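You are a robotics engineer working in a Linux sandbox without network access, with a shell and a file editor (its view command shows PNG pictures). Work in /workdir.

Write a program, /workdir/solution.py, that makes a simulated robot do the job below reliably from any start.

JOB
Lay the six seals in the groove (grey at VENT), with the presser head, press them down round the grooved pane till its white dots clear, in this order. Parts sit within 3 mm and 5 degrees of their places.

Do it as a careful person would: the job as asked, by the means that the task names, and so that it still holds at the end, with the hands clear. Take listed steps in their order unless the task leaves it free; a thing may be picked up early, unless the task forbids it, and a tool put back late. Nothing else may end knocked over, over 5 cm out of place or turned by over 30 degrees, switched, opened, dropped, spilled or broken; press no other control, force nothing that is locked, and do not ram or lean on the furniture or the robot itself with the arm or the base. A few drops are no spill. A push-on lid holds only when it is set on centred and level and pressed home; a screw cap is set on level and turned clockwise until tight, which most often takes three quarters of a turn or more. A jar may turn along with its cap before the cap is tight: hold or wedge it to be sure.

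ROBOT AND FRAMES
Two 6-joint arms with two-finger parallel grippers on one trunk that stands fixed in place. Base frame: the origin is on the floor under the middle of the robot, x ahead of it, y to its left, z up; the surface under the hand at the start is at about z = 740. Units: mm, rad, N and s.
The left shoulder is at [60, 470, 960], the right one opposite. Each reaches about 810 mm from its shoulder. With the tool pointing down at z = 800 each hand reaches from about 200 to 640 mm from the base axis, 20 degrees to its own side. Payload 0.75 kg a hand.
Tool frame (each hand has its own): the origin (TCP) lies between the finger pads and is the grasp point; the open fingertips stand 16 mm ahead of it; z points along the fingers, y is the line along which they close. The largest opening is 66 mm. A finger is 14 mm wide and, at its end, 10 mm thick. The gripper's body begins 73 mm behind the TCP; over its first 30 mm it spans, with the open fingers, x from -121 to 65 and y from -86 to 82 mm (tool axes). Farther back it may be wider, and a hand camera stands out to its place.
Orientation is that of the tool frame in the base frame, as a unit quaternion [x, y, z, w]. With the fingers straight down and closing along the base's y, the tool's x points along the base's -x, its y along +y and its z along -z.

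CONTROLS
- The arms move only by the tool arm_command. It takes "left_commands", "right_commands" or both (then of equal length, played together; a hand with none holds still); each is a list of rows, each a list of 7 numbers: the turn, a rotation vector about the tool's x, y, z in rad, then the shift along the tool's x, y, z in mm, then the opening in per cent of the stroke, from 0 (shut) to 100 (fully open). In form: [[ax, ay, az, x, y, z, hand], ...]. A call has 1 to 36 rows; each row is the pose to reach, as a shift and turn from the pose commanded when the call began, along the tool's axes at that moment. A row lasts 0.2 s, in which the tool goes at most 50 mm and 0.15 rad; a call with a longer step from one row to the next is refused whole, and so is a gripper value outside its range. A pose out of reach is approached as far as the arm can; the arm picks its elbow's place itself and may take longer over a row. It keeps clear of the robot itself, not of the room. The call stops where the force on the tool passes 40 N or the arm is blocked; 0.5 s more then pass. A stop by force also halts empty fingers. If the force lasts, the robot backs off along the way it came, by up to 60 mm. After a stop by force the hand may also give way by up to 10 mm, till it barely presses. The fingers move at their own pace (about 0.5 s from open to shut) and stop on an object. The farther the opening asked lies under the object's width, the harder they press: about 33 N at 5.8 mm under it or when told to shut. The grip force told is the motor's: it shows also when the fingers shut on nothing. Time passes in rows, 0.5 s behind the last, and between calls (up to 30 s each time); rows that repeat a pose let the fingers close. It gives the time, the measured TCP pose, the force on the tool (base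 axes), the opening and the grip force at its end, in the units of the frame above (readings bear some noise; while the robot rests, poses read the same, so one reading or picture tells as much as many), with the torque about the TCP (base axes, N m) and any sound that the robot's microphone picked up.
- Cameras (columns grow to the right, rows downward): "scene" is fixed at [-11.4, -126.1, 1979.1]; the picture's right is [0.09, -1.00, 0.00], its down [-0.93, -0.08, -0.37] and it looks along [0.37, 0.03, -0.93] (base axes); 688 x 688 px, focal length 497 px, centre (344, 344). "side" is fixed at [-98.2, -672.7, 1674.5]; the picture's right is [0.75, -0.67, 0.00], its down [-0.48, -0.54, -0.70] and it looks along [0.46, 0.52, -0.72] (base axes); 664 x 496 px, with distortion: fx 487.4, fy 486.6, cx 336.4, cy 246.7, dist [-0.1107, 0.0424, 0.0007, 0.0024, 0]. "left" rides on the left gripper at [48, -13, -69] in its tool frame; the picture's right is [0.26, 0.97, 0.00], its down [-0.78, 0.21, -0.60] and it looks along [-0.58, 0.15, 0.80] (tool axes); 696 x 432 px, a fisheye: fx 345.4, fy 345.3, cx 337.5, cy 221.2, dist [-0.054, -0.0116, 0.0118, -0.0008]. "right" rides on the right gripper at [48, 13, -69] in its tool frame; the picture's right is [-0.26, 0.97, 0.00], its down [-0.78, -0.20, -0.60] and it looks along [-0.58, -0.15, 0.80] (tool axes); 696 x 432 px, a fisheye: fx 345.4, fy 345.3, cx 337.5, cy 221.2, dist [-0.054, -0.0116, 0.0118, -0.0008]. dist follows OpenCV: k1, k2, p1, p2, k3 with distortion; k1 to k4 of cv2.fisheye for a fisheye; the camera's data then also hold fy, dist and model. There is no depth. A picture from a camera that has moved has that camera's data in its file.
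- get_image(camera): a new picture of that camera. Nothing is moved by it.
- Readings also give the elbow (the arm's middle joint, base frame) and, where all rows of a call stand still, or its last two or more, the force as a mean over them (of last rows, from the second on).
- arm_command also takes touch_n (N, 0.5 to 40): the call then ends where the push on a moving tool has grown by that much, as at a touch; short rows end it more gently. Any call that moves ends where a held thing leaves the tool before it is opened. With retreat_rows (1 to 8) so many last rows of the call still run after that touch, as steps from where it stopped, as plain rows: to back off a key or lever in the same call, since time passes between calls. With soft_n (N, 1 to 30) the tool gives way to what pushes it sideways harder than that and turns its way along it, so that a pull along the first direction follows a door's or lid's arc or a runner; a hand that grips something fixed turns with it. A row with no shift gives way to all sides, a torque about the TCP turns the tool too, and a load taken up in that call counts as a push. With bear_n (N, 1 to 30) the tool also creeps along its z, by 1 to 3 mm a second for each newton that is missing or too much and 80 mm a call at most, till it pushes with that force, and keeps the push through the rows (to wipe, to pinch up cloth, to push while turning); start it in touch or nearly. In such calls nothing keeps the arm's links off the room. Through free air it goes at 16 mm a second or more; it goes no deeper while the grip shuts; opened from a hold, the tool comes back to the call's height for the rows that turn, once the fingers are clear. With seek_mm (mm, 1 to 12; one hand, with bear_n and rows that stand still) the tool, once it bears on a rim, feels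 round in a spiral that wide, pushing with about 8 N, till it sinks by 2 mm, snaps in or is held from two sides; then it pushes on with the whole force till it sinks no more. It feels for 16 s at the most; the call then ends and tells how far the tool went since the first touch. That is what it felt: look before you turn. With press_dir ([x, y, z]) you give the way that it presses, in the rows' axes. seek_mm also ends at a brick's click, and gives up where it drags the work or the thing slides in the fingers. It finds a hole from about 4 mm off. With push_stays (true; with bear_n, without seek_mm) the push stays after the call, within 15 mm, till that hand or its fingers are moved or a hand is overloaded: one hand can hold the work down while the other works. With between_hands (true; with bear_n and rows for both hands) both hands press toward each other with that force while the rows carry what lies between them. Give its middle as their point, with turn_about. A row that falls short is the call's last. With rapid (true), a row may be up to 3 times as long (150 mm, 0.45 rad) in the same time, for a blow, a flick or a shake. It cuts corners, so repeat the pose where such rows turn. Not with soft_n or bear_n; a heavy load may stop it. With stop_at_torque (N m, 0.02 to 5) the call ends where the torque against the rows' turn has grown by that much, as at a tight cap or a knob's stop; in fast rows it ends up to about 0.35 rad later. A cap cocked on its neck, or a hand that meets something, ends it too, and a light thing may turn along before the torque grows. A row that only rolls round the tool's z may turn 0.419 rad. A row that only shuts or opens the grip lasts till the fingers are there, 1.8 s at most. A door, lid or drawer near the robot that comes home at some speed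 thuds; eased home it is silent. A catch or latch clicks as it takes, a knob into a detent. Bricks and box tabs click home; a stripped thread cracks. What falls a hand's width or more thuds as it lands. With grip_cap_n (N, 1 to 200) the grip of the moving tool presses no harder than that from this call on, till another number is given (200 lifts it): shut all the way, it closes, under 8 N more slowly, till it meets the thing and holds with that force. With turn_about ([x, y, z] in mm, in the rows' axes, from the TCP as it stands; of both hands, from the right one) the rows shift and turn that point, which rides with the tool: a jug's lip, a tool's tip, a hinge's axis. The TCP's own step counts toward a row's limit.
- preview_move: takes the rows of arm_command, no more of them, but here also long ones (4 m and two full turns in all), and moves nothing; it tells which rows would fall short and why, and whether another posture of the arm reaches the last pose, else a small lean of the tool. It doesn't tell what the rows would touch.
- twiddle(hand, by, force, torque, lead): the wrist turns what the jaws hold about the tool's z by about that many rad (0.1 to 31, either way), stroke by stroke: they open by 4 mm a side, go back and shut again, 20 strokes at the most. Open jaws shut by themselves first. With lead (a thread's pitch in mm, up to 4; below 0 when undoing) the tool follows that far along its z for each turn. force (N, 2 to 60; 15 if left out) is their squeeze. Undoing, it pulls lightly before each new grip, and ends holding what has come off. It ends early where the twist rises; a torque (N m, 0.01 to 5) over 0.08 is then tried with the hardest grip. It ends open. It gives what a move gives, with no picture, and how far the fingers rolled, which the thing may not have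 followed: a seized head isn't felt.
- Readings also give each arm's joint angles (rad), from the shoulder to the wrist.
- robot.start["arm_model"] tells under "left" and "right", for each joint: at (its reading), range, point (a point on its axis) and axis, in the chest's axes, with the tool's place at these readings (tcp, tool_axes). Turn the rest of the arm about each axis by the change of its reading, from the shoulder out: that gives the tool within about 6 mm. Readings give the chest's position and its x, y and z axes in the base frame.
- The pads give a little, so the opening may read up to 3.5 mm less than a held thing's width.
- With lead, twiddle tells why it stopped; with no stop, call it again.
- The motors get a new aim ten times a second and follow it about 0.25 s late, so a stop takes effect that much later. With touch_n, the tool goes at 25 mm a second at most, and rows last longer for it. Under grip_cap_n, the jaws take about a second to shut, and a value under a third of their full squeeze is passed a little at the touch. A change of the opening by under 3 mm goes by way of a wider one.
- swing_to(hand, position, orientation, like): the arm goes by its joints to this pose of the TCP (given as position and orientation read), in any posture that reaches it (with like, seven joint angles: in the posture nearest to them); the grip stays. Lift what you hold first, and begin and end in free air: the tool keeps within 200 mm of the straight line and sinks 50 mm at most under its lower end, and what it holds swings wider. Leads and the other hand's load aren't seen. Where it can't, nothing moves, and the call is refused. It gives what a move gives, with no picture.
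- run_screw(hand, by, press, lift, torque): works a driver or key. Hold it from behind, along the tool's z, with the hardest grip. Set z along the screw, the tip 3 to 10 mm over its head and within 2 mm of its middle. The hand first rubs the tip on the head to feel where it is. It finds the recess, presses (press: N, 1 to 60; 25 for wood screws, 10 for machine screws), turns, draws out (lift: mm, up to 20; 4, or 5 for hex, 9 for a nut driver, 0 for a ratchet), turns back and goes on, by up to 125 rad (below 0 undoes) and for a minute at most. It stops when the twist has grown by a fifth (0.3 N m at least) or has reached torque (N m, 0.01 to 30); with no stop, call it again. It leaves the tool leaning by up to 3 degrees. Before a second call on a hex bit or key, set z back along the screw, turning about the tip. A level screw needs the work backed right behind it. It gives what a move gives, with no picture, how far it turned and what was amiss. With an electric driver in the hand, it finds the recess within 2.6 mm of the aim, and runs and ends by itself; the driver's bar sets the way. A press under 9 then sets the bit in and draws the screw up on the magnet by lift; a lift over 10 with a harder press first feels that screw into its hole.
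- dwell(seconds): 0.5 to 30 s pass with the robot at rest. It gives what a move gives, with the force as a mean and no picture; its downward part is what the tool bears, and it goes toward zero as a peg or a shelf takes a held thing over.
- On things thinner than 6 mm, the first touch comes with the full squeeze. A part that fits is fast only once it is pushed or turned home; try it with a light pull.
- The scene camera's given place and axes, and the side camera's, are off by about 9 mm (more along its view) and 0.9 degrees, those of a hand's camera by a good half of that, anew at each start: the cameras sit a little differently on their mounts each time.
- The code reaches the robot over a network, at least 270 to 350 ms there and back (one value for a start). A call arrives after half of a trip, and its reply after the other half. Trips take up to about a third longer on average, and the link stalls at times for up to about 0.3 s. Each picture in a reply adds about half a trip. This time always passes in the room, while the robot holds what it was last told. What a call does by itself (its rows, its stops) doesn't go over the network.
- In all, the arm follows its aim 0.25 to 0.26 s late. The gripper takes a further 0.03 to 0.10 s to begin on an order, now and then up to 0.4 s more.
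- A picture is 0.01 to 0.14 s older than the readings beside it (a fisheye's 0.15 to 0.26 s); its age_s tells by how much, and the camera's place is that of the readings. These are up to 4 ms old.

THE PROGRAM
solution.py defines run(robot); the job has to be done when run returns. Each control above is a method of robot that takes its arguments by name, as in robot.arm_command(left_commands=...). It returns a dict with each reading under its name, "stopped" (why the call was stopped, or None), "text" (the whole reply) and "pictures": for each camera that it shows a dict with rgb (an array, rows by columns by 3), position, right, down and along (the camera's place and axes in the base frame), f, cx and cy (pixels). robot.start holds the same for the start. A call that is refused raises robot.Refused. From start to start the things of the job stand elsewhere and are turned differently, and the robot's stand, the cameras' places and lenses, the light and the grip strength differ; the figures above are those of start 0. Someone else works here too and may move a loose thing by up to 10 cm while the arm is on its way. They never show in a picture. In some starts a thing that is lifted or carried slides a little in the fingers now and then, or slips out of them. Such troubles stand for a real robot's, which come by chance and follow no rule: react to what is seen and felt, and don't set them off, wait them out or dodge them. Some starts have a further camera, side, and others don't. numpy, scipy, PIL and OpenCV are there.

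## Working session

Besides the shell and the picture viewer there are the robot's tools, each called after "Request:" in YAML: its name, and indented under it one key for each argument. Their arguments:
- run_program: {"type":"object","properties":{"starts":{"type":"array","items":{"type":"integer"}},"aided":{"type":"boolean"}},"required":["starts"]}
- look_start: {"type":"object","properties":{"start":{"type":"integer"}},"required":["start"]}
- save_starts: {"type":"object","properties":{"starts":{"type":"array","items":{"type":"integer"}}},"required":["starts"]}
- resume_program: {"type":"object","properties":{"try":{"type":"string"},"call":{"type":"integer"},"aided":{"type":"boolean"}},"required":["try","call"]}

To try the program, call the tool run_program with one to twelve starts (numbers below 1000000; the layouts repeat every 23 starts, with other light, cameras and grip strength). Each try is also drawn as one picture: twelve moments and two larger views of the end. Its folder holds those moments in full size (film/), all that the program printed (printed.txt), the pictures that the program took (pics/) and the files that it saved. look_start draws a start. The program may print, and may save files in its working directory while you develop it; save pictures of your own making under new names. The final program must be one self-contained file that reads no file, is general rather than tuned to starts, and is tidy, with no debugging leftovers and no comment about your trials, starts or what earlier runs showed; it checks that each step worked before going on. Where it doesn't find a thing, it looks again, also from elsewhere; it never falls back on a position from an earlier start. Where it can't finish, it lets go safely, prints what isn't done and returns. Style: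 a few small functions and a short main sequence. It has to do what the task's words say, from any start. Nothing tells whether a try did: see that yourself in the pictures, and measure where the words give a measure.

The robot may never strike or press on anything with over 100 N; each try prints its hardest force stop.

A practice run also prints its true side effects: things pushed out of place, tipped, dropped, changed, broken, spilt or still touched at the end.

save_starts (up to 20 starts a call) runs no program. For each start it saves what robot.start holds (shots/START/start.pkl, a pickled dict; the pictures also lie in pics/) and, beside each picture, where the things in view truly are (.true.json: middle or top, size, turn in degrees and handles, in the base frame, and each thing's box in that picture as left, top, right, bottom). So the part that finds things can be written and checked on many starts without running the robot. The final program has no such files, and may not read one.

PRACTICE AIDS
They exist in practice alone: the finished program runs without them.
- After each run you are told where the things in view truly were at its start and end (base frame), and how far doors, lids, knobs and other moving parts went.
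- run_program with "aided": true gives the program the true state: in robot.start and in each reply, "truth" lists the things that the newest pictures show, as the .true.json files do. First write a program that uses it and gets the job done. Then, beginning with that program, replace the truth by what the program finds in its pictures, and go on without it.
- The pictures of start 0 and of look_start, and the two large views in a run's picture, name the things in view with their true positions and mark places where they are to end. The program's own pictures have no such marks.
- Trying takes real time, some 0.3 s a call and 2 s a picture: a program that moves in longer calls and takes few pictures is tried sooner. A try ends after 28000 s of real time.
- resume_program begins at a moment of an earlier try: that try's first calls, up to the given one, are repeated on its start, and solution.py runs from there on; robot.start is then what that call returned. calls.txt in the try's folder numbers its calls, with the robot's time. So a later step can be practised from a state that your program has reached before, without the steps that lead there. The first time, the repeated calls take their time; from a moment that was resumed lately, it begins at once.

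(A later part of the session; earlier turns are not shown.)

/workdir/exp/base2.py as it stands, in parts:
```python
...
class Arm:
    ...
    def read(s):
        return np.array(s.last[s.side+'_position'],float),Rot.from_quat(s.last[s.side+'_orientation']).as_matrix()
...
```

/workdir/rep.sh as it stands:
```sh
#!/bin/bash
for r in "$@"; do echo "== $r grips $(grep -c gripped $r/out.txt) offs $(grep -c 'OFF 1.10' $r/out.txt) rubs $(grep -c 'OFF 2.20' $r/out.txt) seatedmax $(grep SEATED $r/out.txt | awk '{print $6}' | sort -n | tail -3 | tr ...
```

Request:
run_program:
  starts: [10,11,14,21,15]
  aided: true

```text
start 10: the program ran to its end; ended at 996 s after 461 calls; force stops 0; side effects: none; picture: runs/033_start10/film.png
truly, at the start (base frame, mm): corner seal middle [555.0, 6.0, 748.0], turned -70.0 degrees; corner seal middle [607.0, 440.0, 748.0], turned 113.0 degrees; corner seal middle [415.0, 381.0, 748.0], turned -13.0 degrees; corner seal middle [411.0, -40.0, 748.0], turned 168.0 degrees; straight seal middle [364.0, -124.0, 748.0], turned -8.0 degrees; vent seal middle [359.0, 541.0, 748.0], turned 30.0 degrees; presser head middle [655.0, -111.0, 769.0], turned 142.0 degrees; grooved pane middle [449.0, 189.0, 766.0], turned -90.0 degrees
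truly, at the end (base frame, mm): corner seal middle [390.0, 77.0, 774.0], turned 135.0 degrees; corner seal middle [507.0, 302.0, 774.0], turned -45.0 degrees; corner seal middle [391.0, 303.0, 774.0], turned 44.0 degrees; corner seal middle [507.0, 76.0, 774.0], turned -135.0 degrees; straight seal middle [538.0, 189.0, 774.0], turned -90.0 degrees; vent seal middle [359.0, 189.0, 774.0], turned -90.0 degrees; presser head middle [667.0, -168.0, 769.0], turned 144.0 degrees; grooved pane middle [449.0, 189.0, 766.0], turned -90.0 degrees
Trouble in seal_pane: the presser is not where it was
Trouble in seal_pane: dropped on purpose

start 11: the program ran to its end; ended at 941 s after 450 calls; force stops 0; side effects: none; picture: runs/033_start11/film.png
truly, at the start (base frame, mm): corner seal middle [427.0, 47.0, 748.0], turned -124.0 degrees; corner seal middle [516.0, 595.0, 748.0], turned 138.0 degrees; corner seal middle [327.0, 550.0, 748.0], turned 0.0 degrees; corner seal middle [342.0, 115.0, 748.0], turned -166.0 degrees; straight seal middle [303.0, -103.0, 748.0], turned 95.0 degrees; vent seal middle [420.0, 588.0, 748.0], turned 141.0 degrees; presser head middle [552.0, -87.0, 769.0], turned -143.0 degrees; grooved pane middle [378.0, 331.0, 766.0], turned -90.0 degrees; seal leaflet middle [722.0, 314.0, 873.0], turned -93.0 degrees
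truly, at the end (base frame, mm): corner seal middle [320.0, 218.0, 774.0], turned 135.0 degrees; corner seal middle [320.0, 444.0, 774.0], turned 44.0 degrees; corner seal middle [436.0, 218.0, 774.0], turned -135.0 degrees; corner seal middle [436.0, 443.0, 774.0], turned -45.0 degrees; straight seal middle [468.0, 330.0, 774.0], turned 90.0 degrees; vent seal middle [288.0, 331.0, 774.0], turned -90.0 degrees; presser head middle [555.0, -83.0, 769.0], turned -117.0 degrees; grooved pane middle [378.0, 331.0, 766.0], turned -90.0 degrees
Trouble in seal_pane: the corner is not where it was
Trouble in seal_pane: dropped on purpose
Trouble in seal_pane: the presser has slid in the fingers

start 14: the program ran to its end; ended at 931 s after 426 calls; force stops 0; side effects: none; picture: runs/033_start14/film.png
truly, at the start (base frame, mm): corner seal middle [526.0, 65.0, 748.0], turned -21.0 degrees; corner seal middle [499.0, 647.0, 748.0], turned 158.0 degrees; corner seal middle [444.0, 507.0, 748.0], turned -26.0 degrees; corner seal middle [354.0, 121.0, 748.0], turned 55.0 degrees; straight seal middle [368.0, -118.0, 748.0], turned 45.0 degrees; vent seal middle [367.0, 634.0, 748.0], turned 116.0 degrees; presser head middle [473.0, -44.0, 769.0], turned 119.0 degrees; grooved pane middle [449.0, 331.0, 766.0], turned -90.0 degrees; seal leaflet middle [797.0, 331.0, 873.0], turned -90.0 degrees
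truly, at the end (base frame, mm): corner seal middle [391.0, 217.0, 774.0], turned 136.0 degrees; corner seal middle [507.0, 217.0, 774.0], turned -136.0 degrees; corner seal middle [391.0, 443.0, 774.0], turned 45.0 degrees; corner seal middle [507.0, 444.0, 774.0], turned -46.0 degrees; straight seal middle [539.0, 332.0, 774.0], turned 90.0 degrees; vent seal middle [359.0, 331.0, 774.0], turned -90.0 degrees; presser head middle [473.0, -41.0, 769.0], turned 135.0 degrees; grooved pane middle [449.0, 331.0, 766.0], turned -90.0 degrees
Trouble in seal_pane: dropped on purpose

start 21: the program ran to its end; ended at 970 s after 438 calls; force stops 0; side effects: none; picture: runs/033_start21/film.png
truly, at the start (base frame, mm): corner seal middle [451.0, 66.0, 748.0], turned -72.0 degrees; corner seal middle [538.0, 515.0, 748.0], turned -23.0 degrees; corner seal middle [330.0, 504.0, 748.0], turned 17.0 degrees; corner seal middle [275.0, 151.0, 748.0], turned 105.0 degrees; straight seal middle [337.0, -12.0, 748.0], turned 34.0 degrees; vent seal middle [345.0, 648.0, 748.0], turned -123.0 degrees; presser head middle [594.0, -32.0, 769.0], turned -162.0 degrees; grooved pane middle [413.0, 295.0, 766.0], turned -90.0 degrees
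truly, at the end (base frame, mm): corner seal middle [472.0, 409.0, 774.0], turned -45.0 degrees; corner seal middle [471.0, 182.0, 774.0], turned -135.0 degrees; corner seal middle [356.0, 409.0, 774.0], turned 45.0 degrees; corner seal middle [356.0, 182.0, 774.0], turned 136.0 degrees; straight seal middle [504.0, 295.0, 774.0], turned 90.0 degrees; vent seal middle [324.0, 296.0, 774.0], turned 90.0 degrees; presser head middle [593.0, -30.0, 769.0], turned 169.0 degrees; grooved pane middle [413.0, 295.0, 766.0], turned -90.0 degrees
Trouble in seal_pane: the presser is not where it was
Trouble in seal_pane: dropped on purpose

start 15: the program ran to its end; ended at 1014 s after 478 calls; force stops 3, the hardest at 40 N; side effects: none; picture: runs/033_start15/film.png
truly, at the start (base frame, mm): corner seal middle [472.0, 92.0, 748.0], turned 96.0 degrees; corner seal middle [472.0, 574.0, 748.0], turned 82.0 degrees; corner seal middle [253.0, 483.0, 748.0], turned -162.0 degrees; corner seal middle [289.0, 4.0, 748.0], turned -179.0 degrees; straight seal middle [331.0, -46.0, 748.0], turned -9.0 degrees; vent seal middle [243.0, 678.0, 748.0], turned -171.0 degrees; presser head middle [603.0, -82.0, 769.0], turned -17.0 degrees; grooved pane middle [343.0, 295.0, 766.0], turned -90.0 degrees; seal leaflet middle [691.0, 295.0, 873.0], turned -90.0 degrees
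truly, at the end (base frame, mm): corner seal middle [401.0, 183.0, 774.0], turned -134.0 degrees; corner seal middle [402.0, 408.0, 774.0], turned -46.0 degrees; corner seal middle [285.0, 182.0, 774.0], turned 135.0 degrees; corner seal middle [284.0, 408.0, 774.0], turned 45.0 degrees; straight seal middle [433.0, 295.0, 774.0], turned -90.0 degrees; vent seal middle [252.0, 296.0, 774.0], turned 90.0 degrees; presser head middle [604.0, -80.0, 769.0], turned -9.0 degrees; grooved pane middle [343.0, 295.0, 766.0], turned -90.0 degrees
Trouble in seal_pane: stopped in row 8 (left hand): the force on the tool passed its limit at 40 N (the readings are from after the stop); the commanded pose is now the measured one
Trouble in seal_pane: dropped on purpose
```

```bash
cd /workdir && ./rep.sh runs/033_*; grep -n -B14 -A3 "STOP" runs/033_start15/out.txt | cut -c1-250 | head -90
```

```text
== runs/033_start10 grips 13 offs 6 rubs 2 seatedmax 0.42 0.44 0.45  gripz -2.45 1.76 
#255 t547  TROUBLE the presser is not where it was
#317 t698  TROUBLE dropped on purpose
== runs/033_start11 grips 12 offs 6 rubs 3 seatedmax 0.28 0.28 0.31  gripz -1.22 2.42 
#38 t102  TROUBLE the corner is not where it was
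#267 t559  TROUBLE dropped on purpose
#329 t700  TROUBLE the presser has slid in the fingers
== runs/033_start14 grips 12 offs 6 rubs 5 seatedmax 0.64 0.72 0.72  gripz -1.59 2.86 
#279 t622  TROUBLE dropped on purpose
== runs/033_start15 grips 13 offs 9 rubs 2 seatedmax 0.92 0.97 3.19  gripz -3.12 2.35 
#129 t262  TROUBLE stopped in row 8 (left hand): the force on the tool passed its limit at 40 N (the readings are from after the s
#300 t632  TROUBLE dropped on purpose
== runs/033_start21 grips 11 offs 6 rubs 3 seatedmax 0.74 0.75 0.79  gripz -1.65 2.01 
#232 t509  TROUBLE the presser is not where it was
#271 t611  TROUBLE dropped on purpose
130-#102 t216 [v31] held 1.00 59 [-0.39 -0.4  -0.61  0.08  0.94  0.37]
131-#103 t222     drive l [311. 411. 827.] bow 0 err [ 0.8 -2.3  0.1] [-0.6 -0.1 -0.1] way [ -922  -730  1241   -10  -525 -3303] dq [  0   1  -1  15  -4 -13] lag [ -1 -15   7  -8  -3   6] F [ 9 -2 -4] w 12.40
132-#104 t222 [v32] held 1.00 59 [-0.28 -0.38 -0.53  0.01  0.84  0.56]
133-#104 t222 [v33] pane 0.98 102 [ 0.11 -0.93 -0.07 -0.    0.   -0.  ]
134-#105 t224     drive l [311. 410. 809.] bow 0.00 err [-0.4 -2.1  0.9] [-0.4  0.1  0.3] way [ -6  70   4   2 -58   3] dq [ 3 -3 -1 13  4 -3] lag [ -3  17   7 -12 -10  12] F [1 0 4] w 12.40
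135-#106 t224 [v34] held 1.00 59 [-0.29 -0.36 -0.54  0.02  0.82  0.58]
136-#106 t224 [v35] pane 0.90 92 [-0.46 -0.35  0.22 -0.    0.   -0.  ]
137-#107 t227     drive l [292. 432. 808.] bow 0.00 err [ 0.7 -0.8 -0.1] [-0.1 -0.3 -0.3] way [-67 -54  83 -12 -28 -67] dq [ 2  0  1  1 -6 -3] lag [ -4 -11   5 -14  -1   6] F [ 9 -2 -5] w 12.40
138-#108 t228     drive l [291. 433. 802.] bow 0.00 err [-0.3  0.6 -0.9] [ 0.   0.1 -0. ] way [ -3  20   2   0 -15   1] dq [-2  4  0  0 -2 -2] lag [ -1  13   6 -11  -2  14] F [ 1 -1  5] w 12.40
139-#109 t230     drive l [291. 432. 791.] bow 0.00 err [-0.7 -0.3 -0.7] [-0.1 -0.1  0.1] way [  3  40   4   0 -44   3] dq [ 1  0  4  2 -7  2] lag [  2  15   2 -13   4  10] F [3 1 4] w 12.40
140-#110 t231     drive l [291. 433. 791.] bow 0.00 err [-0.9  0.7 -0.5] [ 0.   0.4 -0.5] way [-2 -2 -2  0  2 -4] dq [ -3   3  -1   0   5 -12] lag [  0 -15  -6 -12   3  16] F [-1 -1 -8] w 12.40
141-#111 t232     drive l [292. 432. 792.] bow 0.00 err [ 0.2 -0.1 -0.4] [-0.  -0.   0.4] way [ 2 -2  0  1 -4 11] dq [ 0  2  0  1 -2  5] lag [  4 -15  -1 -13   1  14] F [ 3  1 -4] w 12.40
142-#112 t233     drive l [293. 432. 785.] bow 0.00 err [ 1.1 -0.3  2.4] [-0.  -0.3  0.2] way [  0  35   2   0 -35  -6] dq [ 0 -9 -2  0  7  4] lag [  1  22   6 -12  -7   7] F [-1  3 20] w 12.80
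143-#112 t233  OFF 1.10 [[-1.0, 0.1, 1.4], [-0.5, 1.0, 1.4], [0.4, 1.3, 1.4]] [-1.  3. 20.]
144:#113 t236  STOP stopped in row 8 (left hand): the force on the tool passed its limit at 40 N (the readings are from after the stop); the commanded pose is now the measured one [2.2, 1.1, 10.8] [0.4, 1.1, 0.6]
145-#114 t238     drive l [292. 434. 810.] bow 0.00 err [-1.5  2.  -1.4] [ 0.5 -0.   0.2] way [   0 -100  -15   -4  115    4] dq [  0   1   7 -15  -7  16] lag [  1 -15 -14   0  14   2] F [ 1  0 -9] w 12.20
146-#115 t240     drive l [308. 414. 806.] bow 0.00 err [-3.1  1.5 -1.9] [0.7 0.2 0. ] way [ 67  58 -73   8   1  97] dq [  5   2   9 -18  -4  20] lag [ -1  10 -15   8  11  -2] F [-7  4  2] w 12.20
147-#116 t240 [v36] held 0.97 57 [-0.68 -0.31 -0.95  0.08  2.71  0.28]
148-#116 t240 [v37] pane 0.93 79 [-0.07  0.36 -0.6   0.    0.    0.  ]
149-#117 t243     drive l [292. 432. 807.] bow 0.00 err [ 0.5 -0.5  0.2] [-0.1 -0.4 -0.2] way [ -89  -42   55   52    9 -134] dq [ 1 -3  3  1 -7 -3] lag [ -4 -12  -3   3  15  -2] F [ 9 -2 -7] w 12.20
150-#118 t244     drive l [292. 433. 803.] bow 0.00 err [0.4 0.5 0.6] [-0.  -0.2  0. ] way [ -1  22   0   0 -14   1] dq [-2 -3  1  0 -1 -2] lag [-1 17 -8  1  5  5] F [-3  0  4] w 12.20
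151-#119 t245     drive l [292. 434. 791.] bow 0.00 err [ 0.3  0.7 -0.2] [-0.   0.1  0.2] way [  4  46   4   0 -44   2] dq [-4  2 -2  2  2 -2] lag [ 6 13  0  0  3  6] F [2 1 5] w 12.20
152-#120 t246     drive l [293. 433. 785.] bow 0.00 err [0.9 0.3 2.9] [-0.1 -0.1  0.1] way [  5  34   5   0 -41   0] dq [ -3 -11  -3   1  11  -2] lag [ 7 24  1 -1 -7  3] F [-2  3 28] w 12.20
153-#120 t246  OFF 1.10 [[-0.8, -0.4, 1.9], [-0.8, 0.3, 2.0], [-0.3, 1.0, 1.9]] [-2.  3. 28.]
154:#121 t249  STOP stopped in row 8 (left hand): the force on the tool passed its limit at 40 N (the readings are from after the stop); the commanded pose is now the measured one [-0.5, 0.4, 10.1] [0.2, -0.3, 0.1]
155-#122 t251     drive l [293. 432. 812.] bow 0.00 err [-0.1 -0.3  0.3] [-0.1 -0.1  0. ] way [  0 -98 -15  -8 113  10] dq [ 0 -2  1  3 -1 -2] lag [  2 -11 -14  -5  12   7] F [-1 -1 -8] w 12.20
156-#123 t253     drive l [311. 414. 807.] bow 0.00 err [-0.8  0.6 -0.6] [ 0.1  0.  -0.3] way [ 66  64 -68  -2  -8 109] dq [ 0  0  3 -4 -2 -2] lag [  4  13 -15   2   6   7] F [-7  3  3] w 12.20
157-#124 t253 [v38] held 0.98 57 [-0.6  -0.25 -1.07  0.14  3.71  0.57]
158-#124 t253 [v39] pane 0.86 74 [-0.14  0.12  0.06 -0.   -0.   -0.  ]
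159-#125 t256     drive l [293. 432. 808.] bow 0.00 err [ 1.5 -0.7  0.9] [-0.1 -0.4 -0.2] way [-75 -49  71  20  -8 -82] dq [ 2 -3 -2  1 -2 -2] lag [ -3 -10  -1   4   7   0] F [ 8 -2 -7] w 12.20
160-#126 t257     drive l [291. 433. 802.] bow 0.00 err [-0.1 -0.5  0. ] [-0.  -0.1  0.1] way [ -1  22   4   0 -18   1] dq [ 2 -1  1  0 -2  3] lag [-4 16 -3  1  8 -1] F [2 0 5] w 12.20
161-#127 t258     drive l [292. 433. 791.] bow 0.00 err [ 0.4 -0.1 -0.5] [-0.1 -0.1  0. ] way [  0  44   3   0 -43  -3] dq [-1  2  1  3 -5 -4] lag [ 1 14 -3 -2 11  2] F [ 2 -1  6] w 12.20
162-#128 t260     drive l [292. 433. 785.] bow 0.00 err [ 0.4 -0.3  3.3] [-0.2 -0.2 -0.2] way [  1  34   3   0 -34   0] dq [ -1 -14   0   3  10  -6] lag [ 3 29 -3 -3 -1  8] F [-2  0 23] w 12.20
163-#128 t260  OFF 1.10 [[-0.3, 0.5, 2.4], [0.0, 0.4, 2.3], [0.2, 0.1, 2.2]] [-2.  0. 23.]
164:#129 t262  STOP stopped in row 8 (left hand): the force on the tool passed its limit at 40 N (the readings are from after the stop); the commanded pose is now the measured one [5.9, -0.2, 5.1] [-0.1, 0.4, 0.6]
165-#129 t262  TROUBLE stopped in row 8 (left hand): the force on the tool passed its limit at 40 N (the readings are from after the stop); the commanded pose is now the measured one
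166-#130 t265     drive l [291. 434. 864.] bow 0.00 err [-3.3  1.2 -0.5] [0.2 0.3 1. ] way [   0 -269  -73  -25  341   33] dq [-2 -6  8 -2  3 17] lag [  2  -7 -22  -1  13 -11] F [ 0  0 -8] w 12.20
167-#131 t270     drive l [273.  -6. 864.] bow 0 err [ 3.   2.6 -2.6] [ 1.  -0.1 -0.4] way [ 1022   830 -1277   -42   398  3431] dq [ -4  10 -10 -10  15  -8] lag [ 7 -2 -9  8 -1  1] F [-7 16 -1] w 12.20
```

```bash
cd /workdir && sed -n '95,130p;166,215p' runs/033_start15/out.txt | cut -c1-230; grep -h "OFF" runs/033_*/out.txt | cut -c1-140
```

```text
#74 t168 [v23] held 0.98 57 [-0.52 -0.4   1.04 -0.05  0.33  0.4 ]
#74 t168 [v24] pane 1.00 174 [ 0.54  0.19  0.29 -0.   -0.   -0.  ]
#75 t170     drive l [386. 187. 811.] bow 0.00 err [-0.5  0.3 -0.8] [0.1 0.1 0.2] way [  4  30  12  -9 -44  18] dq [0 2 0 0 1 5] lag [ 2  7  9  1 -7 -1] F [ 2 -1  4] w 11.20
#76 t170 [v25] held 1.00 57 [-0.49 -0.38  0.87 -0.01  0.17  0.35]
#76 t170 [v26] pane 0.99 165 [-0.65 -0.14  0.15 -0.    0.    0.  ]
#77 t173     drive l [405. 168. 811.] bow 0.00 err [-1.4  0.9 -1.2] [0.4 0.2 0. ] way [   3   73 -139    6   65   -3] dq [ 1  1  2 -3  4  3] lag [ 0  6 -4  8 -3 -8] F [-9  8  2] w 11.20
#78 t174     drive l [406. 166. 808.] bow 0.00 err [-0.2 -0.8  1.3] [-0.2  0.1 -0.1] way [ -1   9  -1   0 -13  -1] dq [ 0 -2 -2  5  3 -5] lag [ -1   9  -1  -1 -11  -1] F [-7  6  3] w 11.20
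#79 t176     drive l [406. 167. 807.] bow 0.00 err [ 0.2 -0.1 -0.4] [-0.1  0.   0.1] way [-2  1  3  0 -4  1] dq [-1  0  1  2 -3 -1] lag [-3  7  8  0 -6  0] F [ 3 -3  3] w 11.20
#80 t177     drive l [407. 168. 796.] bow 0.00 err [0.6 1.1 0.3] [-0.1 -0.3  0.2] way [  0  21   3  -1 -21  -1] dq [-2 -4  6 -3 -7  3] lag [ 1 12  2  4 -1 -7] F [ 1 -2  2] w 11.20
#81 t178     drive l [405. 167. 795.] bow 0.00 err [-0.8  0.4 -1.2] [0.2 0.3 0.2] way [ 3  3 -3  0  3  0] dq [ 0  3 -1  0  3  4] lag [ 2  6 -5  2  0 -6] F [-9  8  1] w 11.20
#82 t179     drive l [407. 166. 797.] bow 0.00 err [ 0.9 -0.8  1.3] [-0.2 -0.3 -0.1] way [ 0 -2  0  0 -2 -4] dq [ 1 -3  0 -2 -4  0] lag [ -1 -31   1   4  -2  -7] F [ 7 -5 -5] w 11.20
#83 t180     drive l [404. 168. 795.] bow 0.00 err [-1.7  1.3 -0.5] [ 0.1  0.1 -0.1] way [0 2 1 0 3 1] dq [ 0 -3  8  0 -2 -1] lag [-1 12 -2  3  5  2] F [ 2 -2  3] w 11.20
#84 t181     drive l [406. 167. 796.] bow 0.00 err [-0.3 -0.2  0.1] [0.2 0.3 0.2] way [ 0  3 -8  0  1  1] dq [ 0  3 -5  2  8  3] lag [-1  8 -4  1 -5 -2] F [-7  7  3] w 11.20
#85 t183     drive l [407. 166. 789.] bow 0.00 err [ 1.1 -1.1  2.2] [-0.2 -0.1 -0.3] way [ -1  17   5   0 -24  -4] dq [ 0 -2 -6  1  4 -7] lag [ -1  11   9   1 -13   0] F [ 1 -2 11] w 11.20
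#85 t183  OFF 1.10 [[1.0, -0.7, 1.3], [0.1, -1.6, 1.2], [-1.2, -1.5, 1.1]] [ 1. -2. 11.]
#86 t188  OFF 2.20 [[-1.1, -0.1, -2.1], [-1.4, -0.2, -2.1], [-1.4, -0.1, -2.0]] [-12.   9.   6.]
#87 t189     drive l [405. 166. 786.] bow 0.00 err [0.  0.  0.1] [0. 0. 0.] way [0 0 0 0 0 0] dq [ 0  0 -1  0  1  0] lag [ -1 -12  -1   2  -6  -4] F [ 2 -2  0] w 11.40
#89 t193     drive l [408. 165. 837.] bow 0.00 err [ 1.9 -0.8  0.8] [ 0.  -0.3 -0.1] way [  0 -93 -28   0 121   0] dq [ 0  2 -7 -4  1  1] lag [ -1 -34  -1   6  -2  -5] F [-1  0 -6] w 24.40
#90 t198     drive l [371. 240. 855.] bow 0 err [ 2.1 -0.5  2.1] [-0.3 -0.7  0.1] way [ -203  -407   714   767  -662 -2579] dq [  0  -4   0  12  -9 -14] lag [ -3 -22   3  -7   0   6] F [ 8 -5 -4] w 65.70
#91 t198 [v27] pane 0.95 96 [ 0.6  -0.84 -0.13 -0.   -0.   -0.  ]
#91 t198  SHADE 1 0.03 0.27
#91 t198 [v28] SEATED 1 0.26 [0.26 0.11 0.05] TRUE [401.0, 183.0, 774.0] yaw -135.0 tilt 0 z [766.0, 781.0]
#91 t198  === SLOT 2
#92 t203     drive l [245.  -2. 859.] bow 0 err [ 2.8  1.8 -2.5] [ 0.6 -0.6  0.2] way [  686   526 -1013  -772   866  2126] dq [ -1   4   1 -15   0   7] lag [ 3  5 -8  6  4  2] F [-4 14  0] w 65.70
#93 t203  spot [('corner', array([291.,   1., 740.]))]
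#93 t203 [v29] measure corner 1.00 110 [-0.03  0.11  0.59 -0.   -0.    0.02] [290.71   0.73 740.55] TRUE [289.0, 4.0, 748.0] yaw -179.0 tilt 0 z [740.0, 755.0]
#93 t203  PLAN corner left 0.83 [-20.   3.  22.] lean 0.00 36.00 [274. 421. 766.]
#94 t206     drive l [274.  -7. 793.] bow 0 err [ 2.7  2.8 -0.8] [ 0.6 -0.1  0.2] way [ -46  149  -45   14 -113  -32] dq [-5  2 -1 -6  7  2] lag [  2   5  -7  14 -10  -3] F [-5 13  2] w 65.70
#95 t206 [v30] measure corner 0.99 107 [-0.94  0.59  0.6   0.    0.   -0.  ] [289.8    1.32 741.15] TRUE [289.0, 4.0, 748.0] yaw -179.0 tilt 0 z [740.0, 755.0]
#96 t208     drive l [273.  -9. 789.] bow 0.00 err [ 2.3 -0.  -0. ] [-0.2 -0.4  0.1] way [  5   4   8   8 -20  -4] dq [-2 -1  1 -5 -7  2] lag [ 6  7  2 16  0 -4] F [ 2 -4  3] w 36.00
#97 t209     drive l [271.  -8. 790.] bow 0.00 err [0.7 0.4 1.4] [0.1 0.1 0.2] way [ 2  1 -1  5  7 -2] dq [-2 -1 -3  0  6  2] lag [  7 -15  -5  12  -3  -5] F [-3  7 -2] w 36.00
#98 t210     drive l [270. -10. 788.] bow 0.00 err [-0.4 -1.  -0.5] [-0.1 -0.  -0.1] way [ 2  1  3  0 -6 -2] dq [ 1  2 -2  0 -3 -1] lag [ 4  5  6 10 -4 -2] F [ 2 -3  4] w 36.00
#99 t212     drive l [270.  -8. 760.] bow 0.00 err [-0.7  1.3 -3. ] [0.5 0.2 0.3] way [ -1  45   7   0 -49   1] dq [ 0  7 -2  0  4  6] lag [  0  -1   7  10 -10  -2] F [-4  7  2] w 36.00
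#100 t214  gripped 12.40 [-0.36  1.18 -3.12]
#101 t216     drive l [269.  -9. 830.] bow 0.00 err [-0.5 -0.9  3.6] [-0.3 -0.2  0.1] way [   0 -113  -28    0  140    1] dq [ 2 -7  0 -1  1  4] lag [  1 -36  -6  11  -1  -7] F [ 2 -2 -6] w 12.40
#102 t216 [v31] held 1.00 59 [-0.39 -0.4  -0.61  0.08  0.94  0.37]
#130 t265     drive l [291. 434. 864.] bow 0.00 err [-3.3  1.2 -0.5] [0.2 0.3 1. ] way [   0 -269  -73  -25  341   33] dq [-2 -6  8 -2  3 17] lag [  2  -7 -22  -1  13 -11] F [ 0  0 -8] w 12.20
#131 t270     drive l [273.  -6. 864.] bow 0 err [ 3.   2.6 -2.6] [ 1.  -0.1 -0.4] way [ 1022   830 -1277   -42   398  3431] dq [ -4  10 -10 -10  15  -8] lag [ 7 -2 -9  8 -1  1] F [-7 16 -1] w 12.20
#132 t270 [v40] held 0.97 56 [-0.54 -0.26 -1.42  0.13  4.58  0.64]
#133 t273     drive l [269.  -8. 766.] bow 0.00 err [ 0.9 -0.3 -0.3] [ 0.3 -0.1  0.2] way [  30  108  151  -67 -320   85] dq [  0   5 -10  -5   9   6] lag [  5  -4   9   9 -13  -8] F [ 1 -2  4] w 12.20
#134 t275     drive l [269.  -9. 758.] bow 0.00 err [ 1.1 -0.8  1.4] [-0.1 -0.3  0.2] way [  0  14  10   4 -29  -4] dq [ 0 -1 -3 -6  1  7] lag [  2   0   8  17 -10 -19] F [ 3 -7 11] w 12.00
#135 t276     drive l [270.  -9. 758.] bow 0.00 err [ 0.3 -0.   0.1] [-0.  -0.1 -0.1] way [0 0 0 0 0 0] dq [ 0  0  1 -2 -1  0] lag [  2 -24  -1  11  -5  -8] F [-1  1 -1] w 12.00
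#137 t280     drive l [272.  -9. 809.] bow 0.00 err [ 1.5 -0.5  1. ] [-0.4 -0.2  0.3] way [  0 -90 -14   5 103  -9] dq [-2 -3  3 -2 -8  4] lag [  4 -44  -9  13   5 -16] F [ 2 -2 -6] w 25.30
#139 t290     drive l [ 90. 756. 986.] bow 0 err [-2.4 -1.7 -3.7] [-0.2 -1.3 -0.3] way [-2629  -925   722    72   261  -955] dq [-23  -3  16  24 -12 -35] lag [ 23 -22 -10 -12   9  23] F [ 2 10  1] w 25.30
#140 t290  survey [('corner', [291.0, -2.0, 740.0]), ('corner', [254.0, 480.0, 740.0]), ('vent', [240.0, 678.0, 740.0]), ('straight', [336.0, -48.0, 740.0]), ('corner', [715.0, -223.0, 740.0]), ('presser', [609.0, -81.0, 740.0])] 
#140 t290  === SLOT 2
#142 t301     drive l [237.  -8. 864.] bow 0 err [-5.3 -4.   2.2] [-0.1 -1.5 -0.1] way [2675  835 -759  -20  -77  943] dq [ 22  -4  -1 -26  -6  29] lag [  2   4 -16  13   4  -9] F [-5 14  0] w 65.50
#143 t301  spot [('corner', array([291.,   1., 740.]))]
#143 t301 [v41] measure corner 1.00 110 [ 1.9   0.19  0.75 -0.   -0.    0.01] [292.81   0.81 740.7 ] TRUE [292.0, 4.0, 748.0] yaw -179.0 tilt 0 z [740.0, 755.0]
#143 t301  PLAN corner left 0.83 [-20.   3.  22.] lean 0.00 36.00 [274. 421. 766.]
#144 t304     drive l [272. -11. 795.] bow 0 err [-1.3 -1.6  1.2] [ 0.1 -0.4 -0.1] way [ -72  157  -44   24 -109  -71] dq [ 6  1 -6 -8  5  8] lag [ -5   0 -11  21  -4 -19] F [-6 13  3] w 65.50
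#145 t304 [v42] measure corner 0.99 109 [-0.89  0.63  0.45 -0.    0.    0.  ] [291.89   1.45 741.13] TRUE [292.0, 4.0, 748.0] yaw -179.0 tilt 0 z [740.0, 755.0]
#146 t306     drive l [272.  -9. 790.] bow 0.00 err [ 0.2 -1.1  0.8] [-0.3 -0.2 -0.2] way [ -6   5  14  11 -19  -7] dq [ 1 -2  0 -1 -4 -3] lag [ -3   2  -3  18   3 -13] F [ 1 -4  3] w 35.80
#147 t308     drive l [272.  -9. 762.] bow 0.00 err [ 0.2 -0.4 -1.3] [-0.   0.3  0.2] way [ -1  48   5   1 -48   2] dq [-2  5 -5  5  1  0] lag [-1 -3  2 13 -1 -7] F [-1  2  3] w 35.80
#148 t309  gripped 12.00 [ 0.43 -0.28 -1.55]
#149 t312     drive l [273.  -9. 830.] bow 0.00 err [ 0.8 -0.6  1.9] [ 0.1 -0.   0.1] way [   0 -112  -29    0  141    1] dq [-1  1 -9 -1  9  2] lag [  1 -47  -3  14  -1  -9] F [ 0 -2 -6] w 12.00
#150 t312 [v43] held 1.00 60 [-0.66 -0.25  0.48  0.07  0.53  2.83]
#151 t318     drive l [307. 412. 829.] bow 0 err [-1.9 -0.8  1. ] [-0.4 -0.2  0.1] way [ -914  -743  1253    -7  -518 -3291] dq [  0 -11   9  10  -4  -7] lag [ -1 -10  -5   1  -1  -8] F [ 8 -4 -4] w 12.00
#152 t318 [v44] held 1.00 59 [-0.53 -0.31 -0.27  0.01  0.69  2.43]
#152 t318 [v45] pane 1.00 107 [-0.21 -0.55 -0.32  0.    0.   -0.  ]
#153 t320     drive l [310. 412. 808.] bow 0.00 err [ 0.1 -1.  -1.1] [-0.5 -0.2  0.2] way [ -4  80  -4   3 -60  35] dq [ -2   2   4  12 -11  -8] lag [  0  13 -16  -3   8   4] F [-3  0  4] w 12.00
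#154 t320 [v46] held 1.00 59 [-0.55 -0.32 -0.46 -0.    0.79  2.31]
#154 t320 [v47] pane 0.92 99 [-0.44 -0.32  0.13 -0.    0.   -0.  ]
#155 t322     drive l [289. 431. 809.] bow 0.00 err [-0.8 -1.  -0.7] [ 0.2  0.  -0.1] way [-65 -57  77  -7 -10 -67] dq [ 8  1  2 -6 -3 12] lag [ -8 -14  -5   2   7 -18] F [ 8 -3 -6] w 12.00
#156 t324     drive l [290. 431. 805.] bow 0.00 err [ 0.2 -0.8  0.7] [-0.  -0.2 -0.1] way [ -4  18   0   0 -18  -3] dq [ 3 -4  1  0 -1  1] lag [ -8  18 -10   1   7 -16] F [ 2 -2  6] w 12.00
#157 t325     drive l [290. 432. 804.] bow 0.00 err [-0.2 -0.4 -0. ] [-0.  -0.  -0.1] way [-3  3  0  0  0 -2] dq [ 2  0  1  0 -1  0] lag [ -8  16 -10   1  10 -15] F [ 2 -2  4] w 12.00
#158 t326     drive l [290. 433. 793.] bow 0.00 err [-0.3  0.5 -0.5] [ 0.1  0.3 -0.2] way [ -2  45   4   0 -44   0] dq [-2  4 -2 -1  4 -5] lag [-5 12 -2  2  2 -7] F [ 2 -2  5] w 12.00
#159 t327     drive l [290. 433. 793.] bow 0.00 err [ 0.   0.6 -0.4] [ 0.  -0.   0.1] way [ 2 -4  3  1 -7  5] dq [-2  1  1 -1 -3  0] lag [  1 -13  -5   2   8  -7] F [ 9  0 -6] w 12.00
#160 t328     drive l [290. 432. 785.] bow 0.00 err [ 0.1 -0.2  0.5] [-0.  -0.1  0.2] way [  2  36   2   0 -35   0] dq [ 1 -3  1  0  0  4] lag [ -1  17  -5   2   6 -14] F [ 1  2 12] w 12.00
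#160 t328  OFF 1.10 [[0.1, 0.0, -0.4], [0.1, 0.1, -0.5], [0.3, 0.2, -0.8]] [ 1.  2. 12.]
#161 t329     drive l [290. 432. 785.] bow 0.00 err [-0.1  0.1 -0. ] [0.  0.1 0. ] way [0 0 0 0 0 0] dq [ 0  0 -1  0  2  0] lag [ -3   0  -9   2   8 -10] F [-2  0 -1] w 12.00
#163 t333     drive l [290. 433. 836.] bow 0.00 err [-0.5  0.9  0.7] [0.2 0.2 0.1] way [   0 -188  -37   -2  225    3] dq [-1 -2 -1 -5  7  4] lag [ -2 -11 -14   4   6 -11] F [-1 -1 -8] w 24.80
#165 t343     drive l [317. 354. 853.] bow 0 err [-0.9  1.3  0.1] [0.2 0.4 0. ] way [ 414  371 -496 -233  595 5227] dq [-3  1  0  1  6 -4] lag [  2  12 -15  -2   7  -3] F [-7  6  2] w 65.80
#166 t343 [v48] pane 0.97 73 [-0.56 -0.51  0.12 -0.    0.   -0.  ]
#166 t343  SHADE 2 0.03 0.27
#166 t343 [v49] SEATED 2 3.19 [0.14 3.19 0.43] TRUE [284.0, 408.0, 774.0] yaw 45.0 tilt 0 z [766.0, 781.0]
#167 t346     drive l [282. 343. 851.] bow 0 err [-0.7 -0.2 -1.3] [0.  0.1 0.3] way [ 207 -125  198 -159 -146 -201] dq [ 0  5 -1  4 -1  4] lag [  1 -20  -4  -5   4 -16] F [ 7 -7 -4] w 65.80
#168 t346 [v50] pane 1.00 46 [-0.73 -0.97 -0.01 -0.    0.    0.  ]
#168 t346  SHADE 2 0.03 0.25
#168 t346 [v51] SEATED 2 0.16 [0.09 0.1  0.16] TRUE [284.0, 408.0, 774.0] yaw 45.0 tilt 0 z [766.0, 781.0]
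#168 t346  === SLOT 3
#169 t353     drive l [228. 464. 866.] bow 0 err [-1.2 -0.1 -0.2] [-0.3  0.  -0.1] way [ -750  -389   323   392  -140 -2552] dq [ -4  -3   4   5  -1 -10] lag [ 0 -7 -8 -2  4 -4] F [10 -2 -1] w 65.80
#170 t353  spot [('corner', array([255., 480., 740.]))]
#170 t353 [v52] measure corner 1.00 110 [ 0.89  2.16 -0.79 -0.    0.    0.04] [254.96 482.16 739.21] TRUE [253.0, 483.0, 748.0] yaw -162.0 tilt 0 z [740.0, 755.0]
#170 t353 [v53] measure corner 1.00 110 [ 0.92  2.18 -0.99  0.   -0.    0.04] [254.99 482.18 739.03] TRUE [253.0, 483.0, 748.0] yaw -162.0 tilt 0 z [740.0, 755.0]
#170 t353  PLAN corner left 1.65 [-17.   2.  22.] lean -12.00 26.00 [273. 172. 766.]
#54 t130  OFF 1.10 [[-0.1, 1.4, -0.5], [0.9, 1.0, -0.2], [1.3, -0.1, 0.3]] [-5.  3.  5.]
#55 t135  OFF 2.20 [[0.7, 0.7, -2.8], [1.3, 0.6, -2.8], [1.5, 0.1, -2.5]] [-14.   5.   4.]
#81 t182  OFF 1.10 [[-0.4, 0.7, 0.8], [0.3, 0.9, 0.2], [0.9, 0.5, 0.2]] [-13.  14.   5.]
#106 t226  OFF 1.10 [[-0.2, 0.3, 2.4], [-0.1, 0.1, 2.6], [-0.0, -0.1, 2.7]] [-4.  2. 14.]
#107 t231  OFF 2.20 [[1.2, 1.0, -2.6], [1.8, 0.2, -2.2], [1.5, -0.8, -1.8]] [-6.  1.  6.]
#156 t325  OFF 1.10 [[-0.6, -0.1, -0.6], [-0.7, 0.0, -1.0], [-0.6, 0.2, -1.3]] [-1. -0.  4.]
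#203 t423  OFF 1.10 [[0.0, 0.1, -0.5], [0.0, -0.0, -0.5], [0.0, -0.1, -0.4]] [ 2. -1.  6.]
#226 t464  OFF 1.10 [[0.6, 0.4, 0.1], [0.6, 0.2, 0.1], [0.6, 0.1, 0.2]] [0. 1. 7.]
#67 t159  OFF 1.10 [[0.2, -0.3, -0.2], [0.1, -0.0, -0.8], [0.2, 0.3, -1.0]] [-8. -1.  5.]
#93 t205  OFF 1.10 [[0.6, -0.2, 0.6], [0.3, -0.5, 0.7], [-0.2, -0.6, 0.8]] [ 1. -2. 10.]
#94 t210  OFF 2.20 [[1.0, -0.2, -1.6], [1.1, 0.1, -1.9], [1.1, 0.3, -1.9]] [ 3. -0.  9.]
#120 t253  OFF 1.10 [[0.3, -0.0, -0.2], [0.2, -0.2, -0.2], [0.0, -0.2, -0.1]] [ 1.  3. 10.]
#148 t302  OFF 1.10 [[-0.4, -0.4, 0.7], [-0.5, 0.0, 0.7], [-0.3, 0.5, 0.9]] [ 0. -2.  6.]
#149 t307  OFF 2.20 [[0.4, 0.4, -1.2], [0.6, 0.1, -0.8], [0.5, -0.2, -0.4]] [-5.  5.  6.]
#177 t354  OFF 1.10 [[0.1, 0.6, 1.0], [0.1, 0.5, 1.3], [0.1, 0.4, 1.5]] [-13.   3.   5.]
#178 t359  OFF 2.20 [[-0.4, -0.1, -1.6], [-0.4, 0.1, -1.7], [-0.4, 0.3, -1.8]] [-3.  1.  9.]
#204 t406  OFF 1.10 [[-0.2, 0.2, 0.4], [-0.2, 0.2, 0.4], [-0.2, 0.1, 0.4]] [ 2.  2. 11.]
#54 t134  OFF 1.10 [[-0.3, -0.2, 0.9], [-0.5, -0.2, 0.5], [-0.6, -0.0, 0.4]] [ 5. -1.  5.]
#79 t176  OFF 1.10 [[0.6, -0.5, 1.3], [0.1, -0.8, 1.3], [-0.5, -0.6, 1.3]] [-1.  0.  5.]
#80 t182  OFF 2.20 [[0.3, -1.0, -1.9], [-0.2, -0.5, -1.8], [-0.3, 0.3, -1.9]] [-5.  2.  5.]
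#109 t239  OFF 1.10 [[-0.2, 0.1, 1.3], [0.1, 0.6, 1.3], [0.6, 0.7, 1.7]] [1. 1. 9.]
#110 t245  OFF 2.20 [[-0.2, -0.9, -2.7], [-0.6, -0.3, -2.7], [-0.6, 0.4, -2.8]] [-6.  1.  8.]
#141 t305  OFF 1.10 [[0.7, 0.9, 1.1], [1.1, 0.0, 1.4], [0.7, -0.9, 1.8]] [-1. -1.  6.]
#142 t311  OFF 2.20 [[1.1, -0.6, -1.1], [1.0, 0.1, -1.6], [1.2, 0.8, -2.2]] [ 4. -4. 13.]
#189 t409  OFF 1.10 [[-0.5, -1.0, 0.9], [-0.5, -1.1, 0.8], [-0.5, -1.1, 0.7]] [ 3. -1.  6.]
#190 t414  OFF 2.20 [[1.1, -0.7, -2.3], [1.1, -0.7, -2.2], [1.1, -0.7, -2.0]] [-2.  1.  6.]
#213 t458  OFF 1.10 [[-0.2, -0.4, 0.8], [-0.2, -0.2, 0.9], [-0.2, -0.0, 1.1]] [ 1. -1. 17.]
#214 t463  OFF 2.20 [[0.4, -0.1, -0.8], [0.4, 0.2, -0.7], [0.4, 0.6, -0.7]] [-1. -0. 13.]
#57 t133  OFF 1.10 [[0.2, 0.1, -1.0], [0.3, -0.0, -0.9], [0.2, -0.2, -0.6]] [-9.  2.  9.]
#85 t183  OFF 1.10 [[1.0, -0.7, 1.3], [0.1, -1.6, 1.2], [-1.2, -1.5, 1.1]] [ 1. -2. 11.]
#86 t188  OFF 2.20 [[-1.1, -0.1, -2.1], [-1.4, -0.2, -2.1], [-1.4, -0.1, -2.0]] [-12.   9.   6.]
#112 t233  OFF 1.10 [[-1.0, 0.1, 1.4], [-0.5, 1.0, 1.4], [0.4, 1.3, 1.4]] [-1.  3. 20.]
#120 t246  OFF 1.10 [[-0.8, -0.4, 1.9], [-0.8, 0.3, 2.0], [-0.3, 1.0, 1.9]] [-2.  3. 28.]
#128 t260  OFF 1.10 [[-0.3, 0.5, 2.4], [0.0, 0.4, 2.3], [0.2, 0.1, 2.2]] [-2.  0. 23.]
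#160 t328  OFF 1.10 [[0.1, 0.0, -0.4], [0.1, 0.1, -0.5], [0.3, 0.2, -0.8]] [ 1.  2. 12.]
#187 t378  OFF 1.10 [[0.1, 0.1, 1.0], [0.2, -0.0, 0.8], [0.1, -0.1, 0.9]] [-1.  2.  9.]
#188 t384  OFF 2.20 [[2.3, 0.3, 0.8], [2.3, -0.4, 0.9], [1.6, -1.0, 1.1]] [ 1. -4. 14.]
#211 t426  OFF 1.10 [[-0.1, -0.2, -0.5], [-0.1, -0.0, -0.5], [-0.1, 0.1, -0.5]] [ 1. -0.  6.]
#237 t471  OFF 1.10 [[-0.2, -0.5, 0.2], [-0.2, -0.5, 0.2], [-0.2, -0.4, 0.1]] [-3.  3. 10.]
#57 t134  OFF 1.10 [[-0.3, -0.1, -0.0], [-0.2, 0.3, -0.2], [0.1, 0.5, -0.1]] [2. 0. 4.]
#83 t180  OFF 1.10 [[0.3, -0.3, 0.8], [-0.0, -0.4, 0.7], [-0.3, -0.3, 0.9]] [ 3. -3.  6.]
#84 t185  OFF 2.20 [[0.8, 0.3, -1.5], [0.9, -0.1, -1.4], [0.6, -0.5, -1.3]] [-7.  5.  4.]
#107 t226  OFF 1.10 [[-0.1, -0.4, -1.1], [-0.2, 0.1, -0.9], [0.1, 0.5, -0.8]] [ 0. -1.  7.]
#132 t273  OFF 1.10 [[0.9, 0.6, 0.3], [1.2, 0.1, 0.3], [1.0, -0.5, 0.5]] [ 0. -2.  6.]
#133 t279  OFF 2.20 [[1.2, -0.6, 0.2], [0.9, -0.4, -0.2], [0.6, 0.0, -0.8]] [ 4. -4. 13.]
#159 t325  OFF 1.10 [[-0.9, -0.8, 1.3], [-0.9, -0.8, 1.2], [-0.9, -0.8, 1.0]] [-3.  1.  8.]
#160 t330  OFF 2.20 [[-0.9, -0.4, -0.8], [-0.9, -0.4, -0.9], [-0.9, -0.4, -1.0]] [-6.  2.  6.]
#184 t379  OFF 1.10 [[-0.2, 0.4, 0.1], [-0.2, 0.2, -0.3], [-0.2, 0.0, -0.7]] [2. 0. 7.]
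```

```bash
cd /workdir && cat > t_gz.py <<'E'
import glob,re,numpy as np
rows=[]
for f in sorted(glob.glob('runs/0[23][0-9]_*/out.txt')):
    if int(f[5:8])<24 or int(f[5:8]) in (26,27,28,29): continue
    gz=None; lean=None
    L=open(f).read().split('\n')
    for i,l in enumerate(L):
        if ' PLAN ' in l: lean=float(l.split('lean')[1].split()[0]); kind=l.split('PLAN')[1].split()[0]
        if ' gripped ' in l: gz=float(l.split('[')[1].strip(']').split()[-1]); hz=None; first=True
        if ' held ' in l and gz is not None: hz=float(l.split('[')[2].split()[2])
        if 'OFF 1.10' in l and first:
            first=False
            o=np.array(eval(l.split('OFF 1.10')[1].split(']] ')[0]+']]'))
            nxt=L[i+1]
            rows.append((gz,hz,lean,o[:,2].mean(),'STOP' in nxt, 'OFF 2.2' in nxt, np.array(eval(nxt.split('OFF 2.20')[1].split(']] ')[0]+']]'))[:,2].mean() if 'OFF 2.2' in nxt else np.nan,f[5:-8],kind))
rows.sort(key=lambda r:r[0]+r[1])
print(len(rows))
for r in rows[:22]: print(['%.1f'%x if isinstance(x,float) else x for x in r])
print()
for r in rows[22:]:
    if r[4]: print(['%.1f'%x if isinstance(x,float) else x for x in r])
print(np.percentile([r[0] for r in rows],[0,2,5,10,25,50,75,90,100]))
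E
python3 t_gz.py
```

```text
Traceback (most recent call last):
  File "/workdir/t_gz.py", line 10, in <module>
    if ' held ' in l and gz is not None: hz=float(l.split('[')[2].split()[2])
                                            ~~~~~^^^^^^^^^^^^^^^^^^^^^^^^^^^^
ValueError: could not convert string to float: '1.0]'
```

```bash
cd /workdir && sed -i "s/if ' held ' in l and gz/if '] held ' in l and gz/" t_gz.py && python3 t_gz.py
```

```text
133
['-3.9', '-0.8', '0.0', '2.1', True, False, 'nan', '030_start38', 'corner']
['-3.1', '-0.5', '0.0', '1.4', True, False, 'nan', '033_start15', 'corner']
['-4.0', '1.1', '12.0', '0.9', False, True, '1.0', '030_start45', 'corner']
['-3.1', '0.5', '12.0', '-0.3', False, False, 'nan', '032_start10', 'corner']
['-1.6', '-0.9', '12.0', '4.2', False, True, '0.8', '032_start11', 'straight']
['-1.7', '-0.6', '0.0', '0.4', False, False, 'nan', '030_start49', 'corner']
['-2.2', '0.1', '0.0', '1.1', False, True, '-0.7', '030_start50', 'straight']
['-1.6', '-0.5', '0.0', '-0.6', False, False, 'nan', '033_start15', 'corner']
['-2.6', '0.6', '0.0', '0.1', False, False, 'nan', '030_start47', 'vent']
['-2.3', '0.4', '0.0', '0.3', False, False, 'nan', '030_start49', 'vent']
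['-2.2', '0.3', '0.0', '1.9', False, True, '-0.9', '030_start48', 'vent']
['-2.1', '0.2', '-12.0', '0.9', False, True, '0.9', '033_start15', 'corner']
['-2.0', '0.2', '0.0', '6.6', False, True, '-0.6', '030_start50', 'vent']
['-1.6', '-0.1', '0.0', '-0.5', False, False, 'nan', '033_start10', 'straight']
['-2.5', '0.8', '12.0', '0.4', False, False, 'nan', '033_start10', 'corner']
['-1.4', '-0.3', '0.0', '-0.8', False, False, 'nan', '030_start46', 'straight']
['-2.1', '0.5', '0.0', '0.8', False, True, '-0.9', '032_start14', 'corner']
['-1.8', '0.3', '12.0', '1.4', False, True, '-0.9', '025_start43', 'corner']
['-1.9', '0.4', '0.0', '-0.4', False, False, 'nan', '030_start45', 'vent']
['-1.4', '0.0', '12.0', '2.2', False, True, '-1.2', '030_start48', 'corner']
['-2.0', '0.6', '0.0', '3.4', False, True, '-1.0', '032_start10', 'corner']
['-0.7', '-0.6', '0.0', '-0.8', False, False, 'nan', '033_start15', 'corner']

['0.2', '-1.1', '0.0', '6.2', True, False, 'nan', '030_start50', 'vent']
['-1.5', '1.6', '12.0', '2.1', True, False, 'nan', '030_start49', 'corner']
['-1.8', '2.3', '12.0', '4.8', True, False, 'nan', '030_start38', 'vent']
[-4.03   -3.1008 -2.36   -2.068  -1.53   -0.95   -0.27    0.348   1.6   ]
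```

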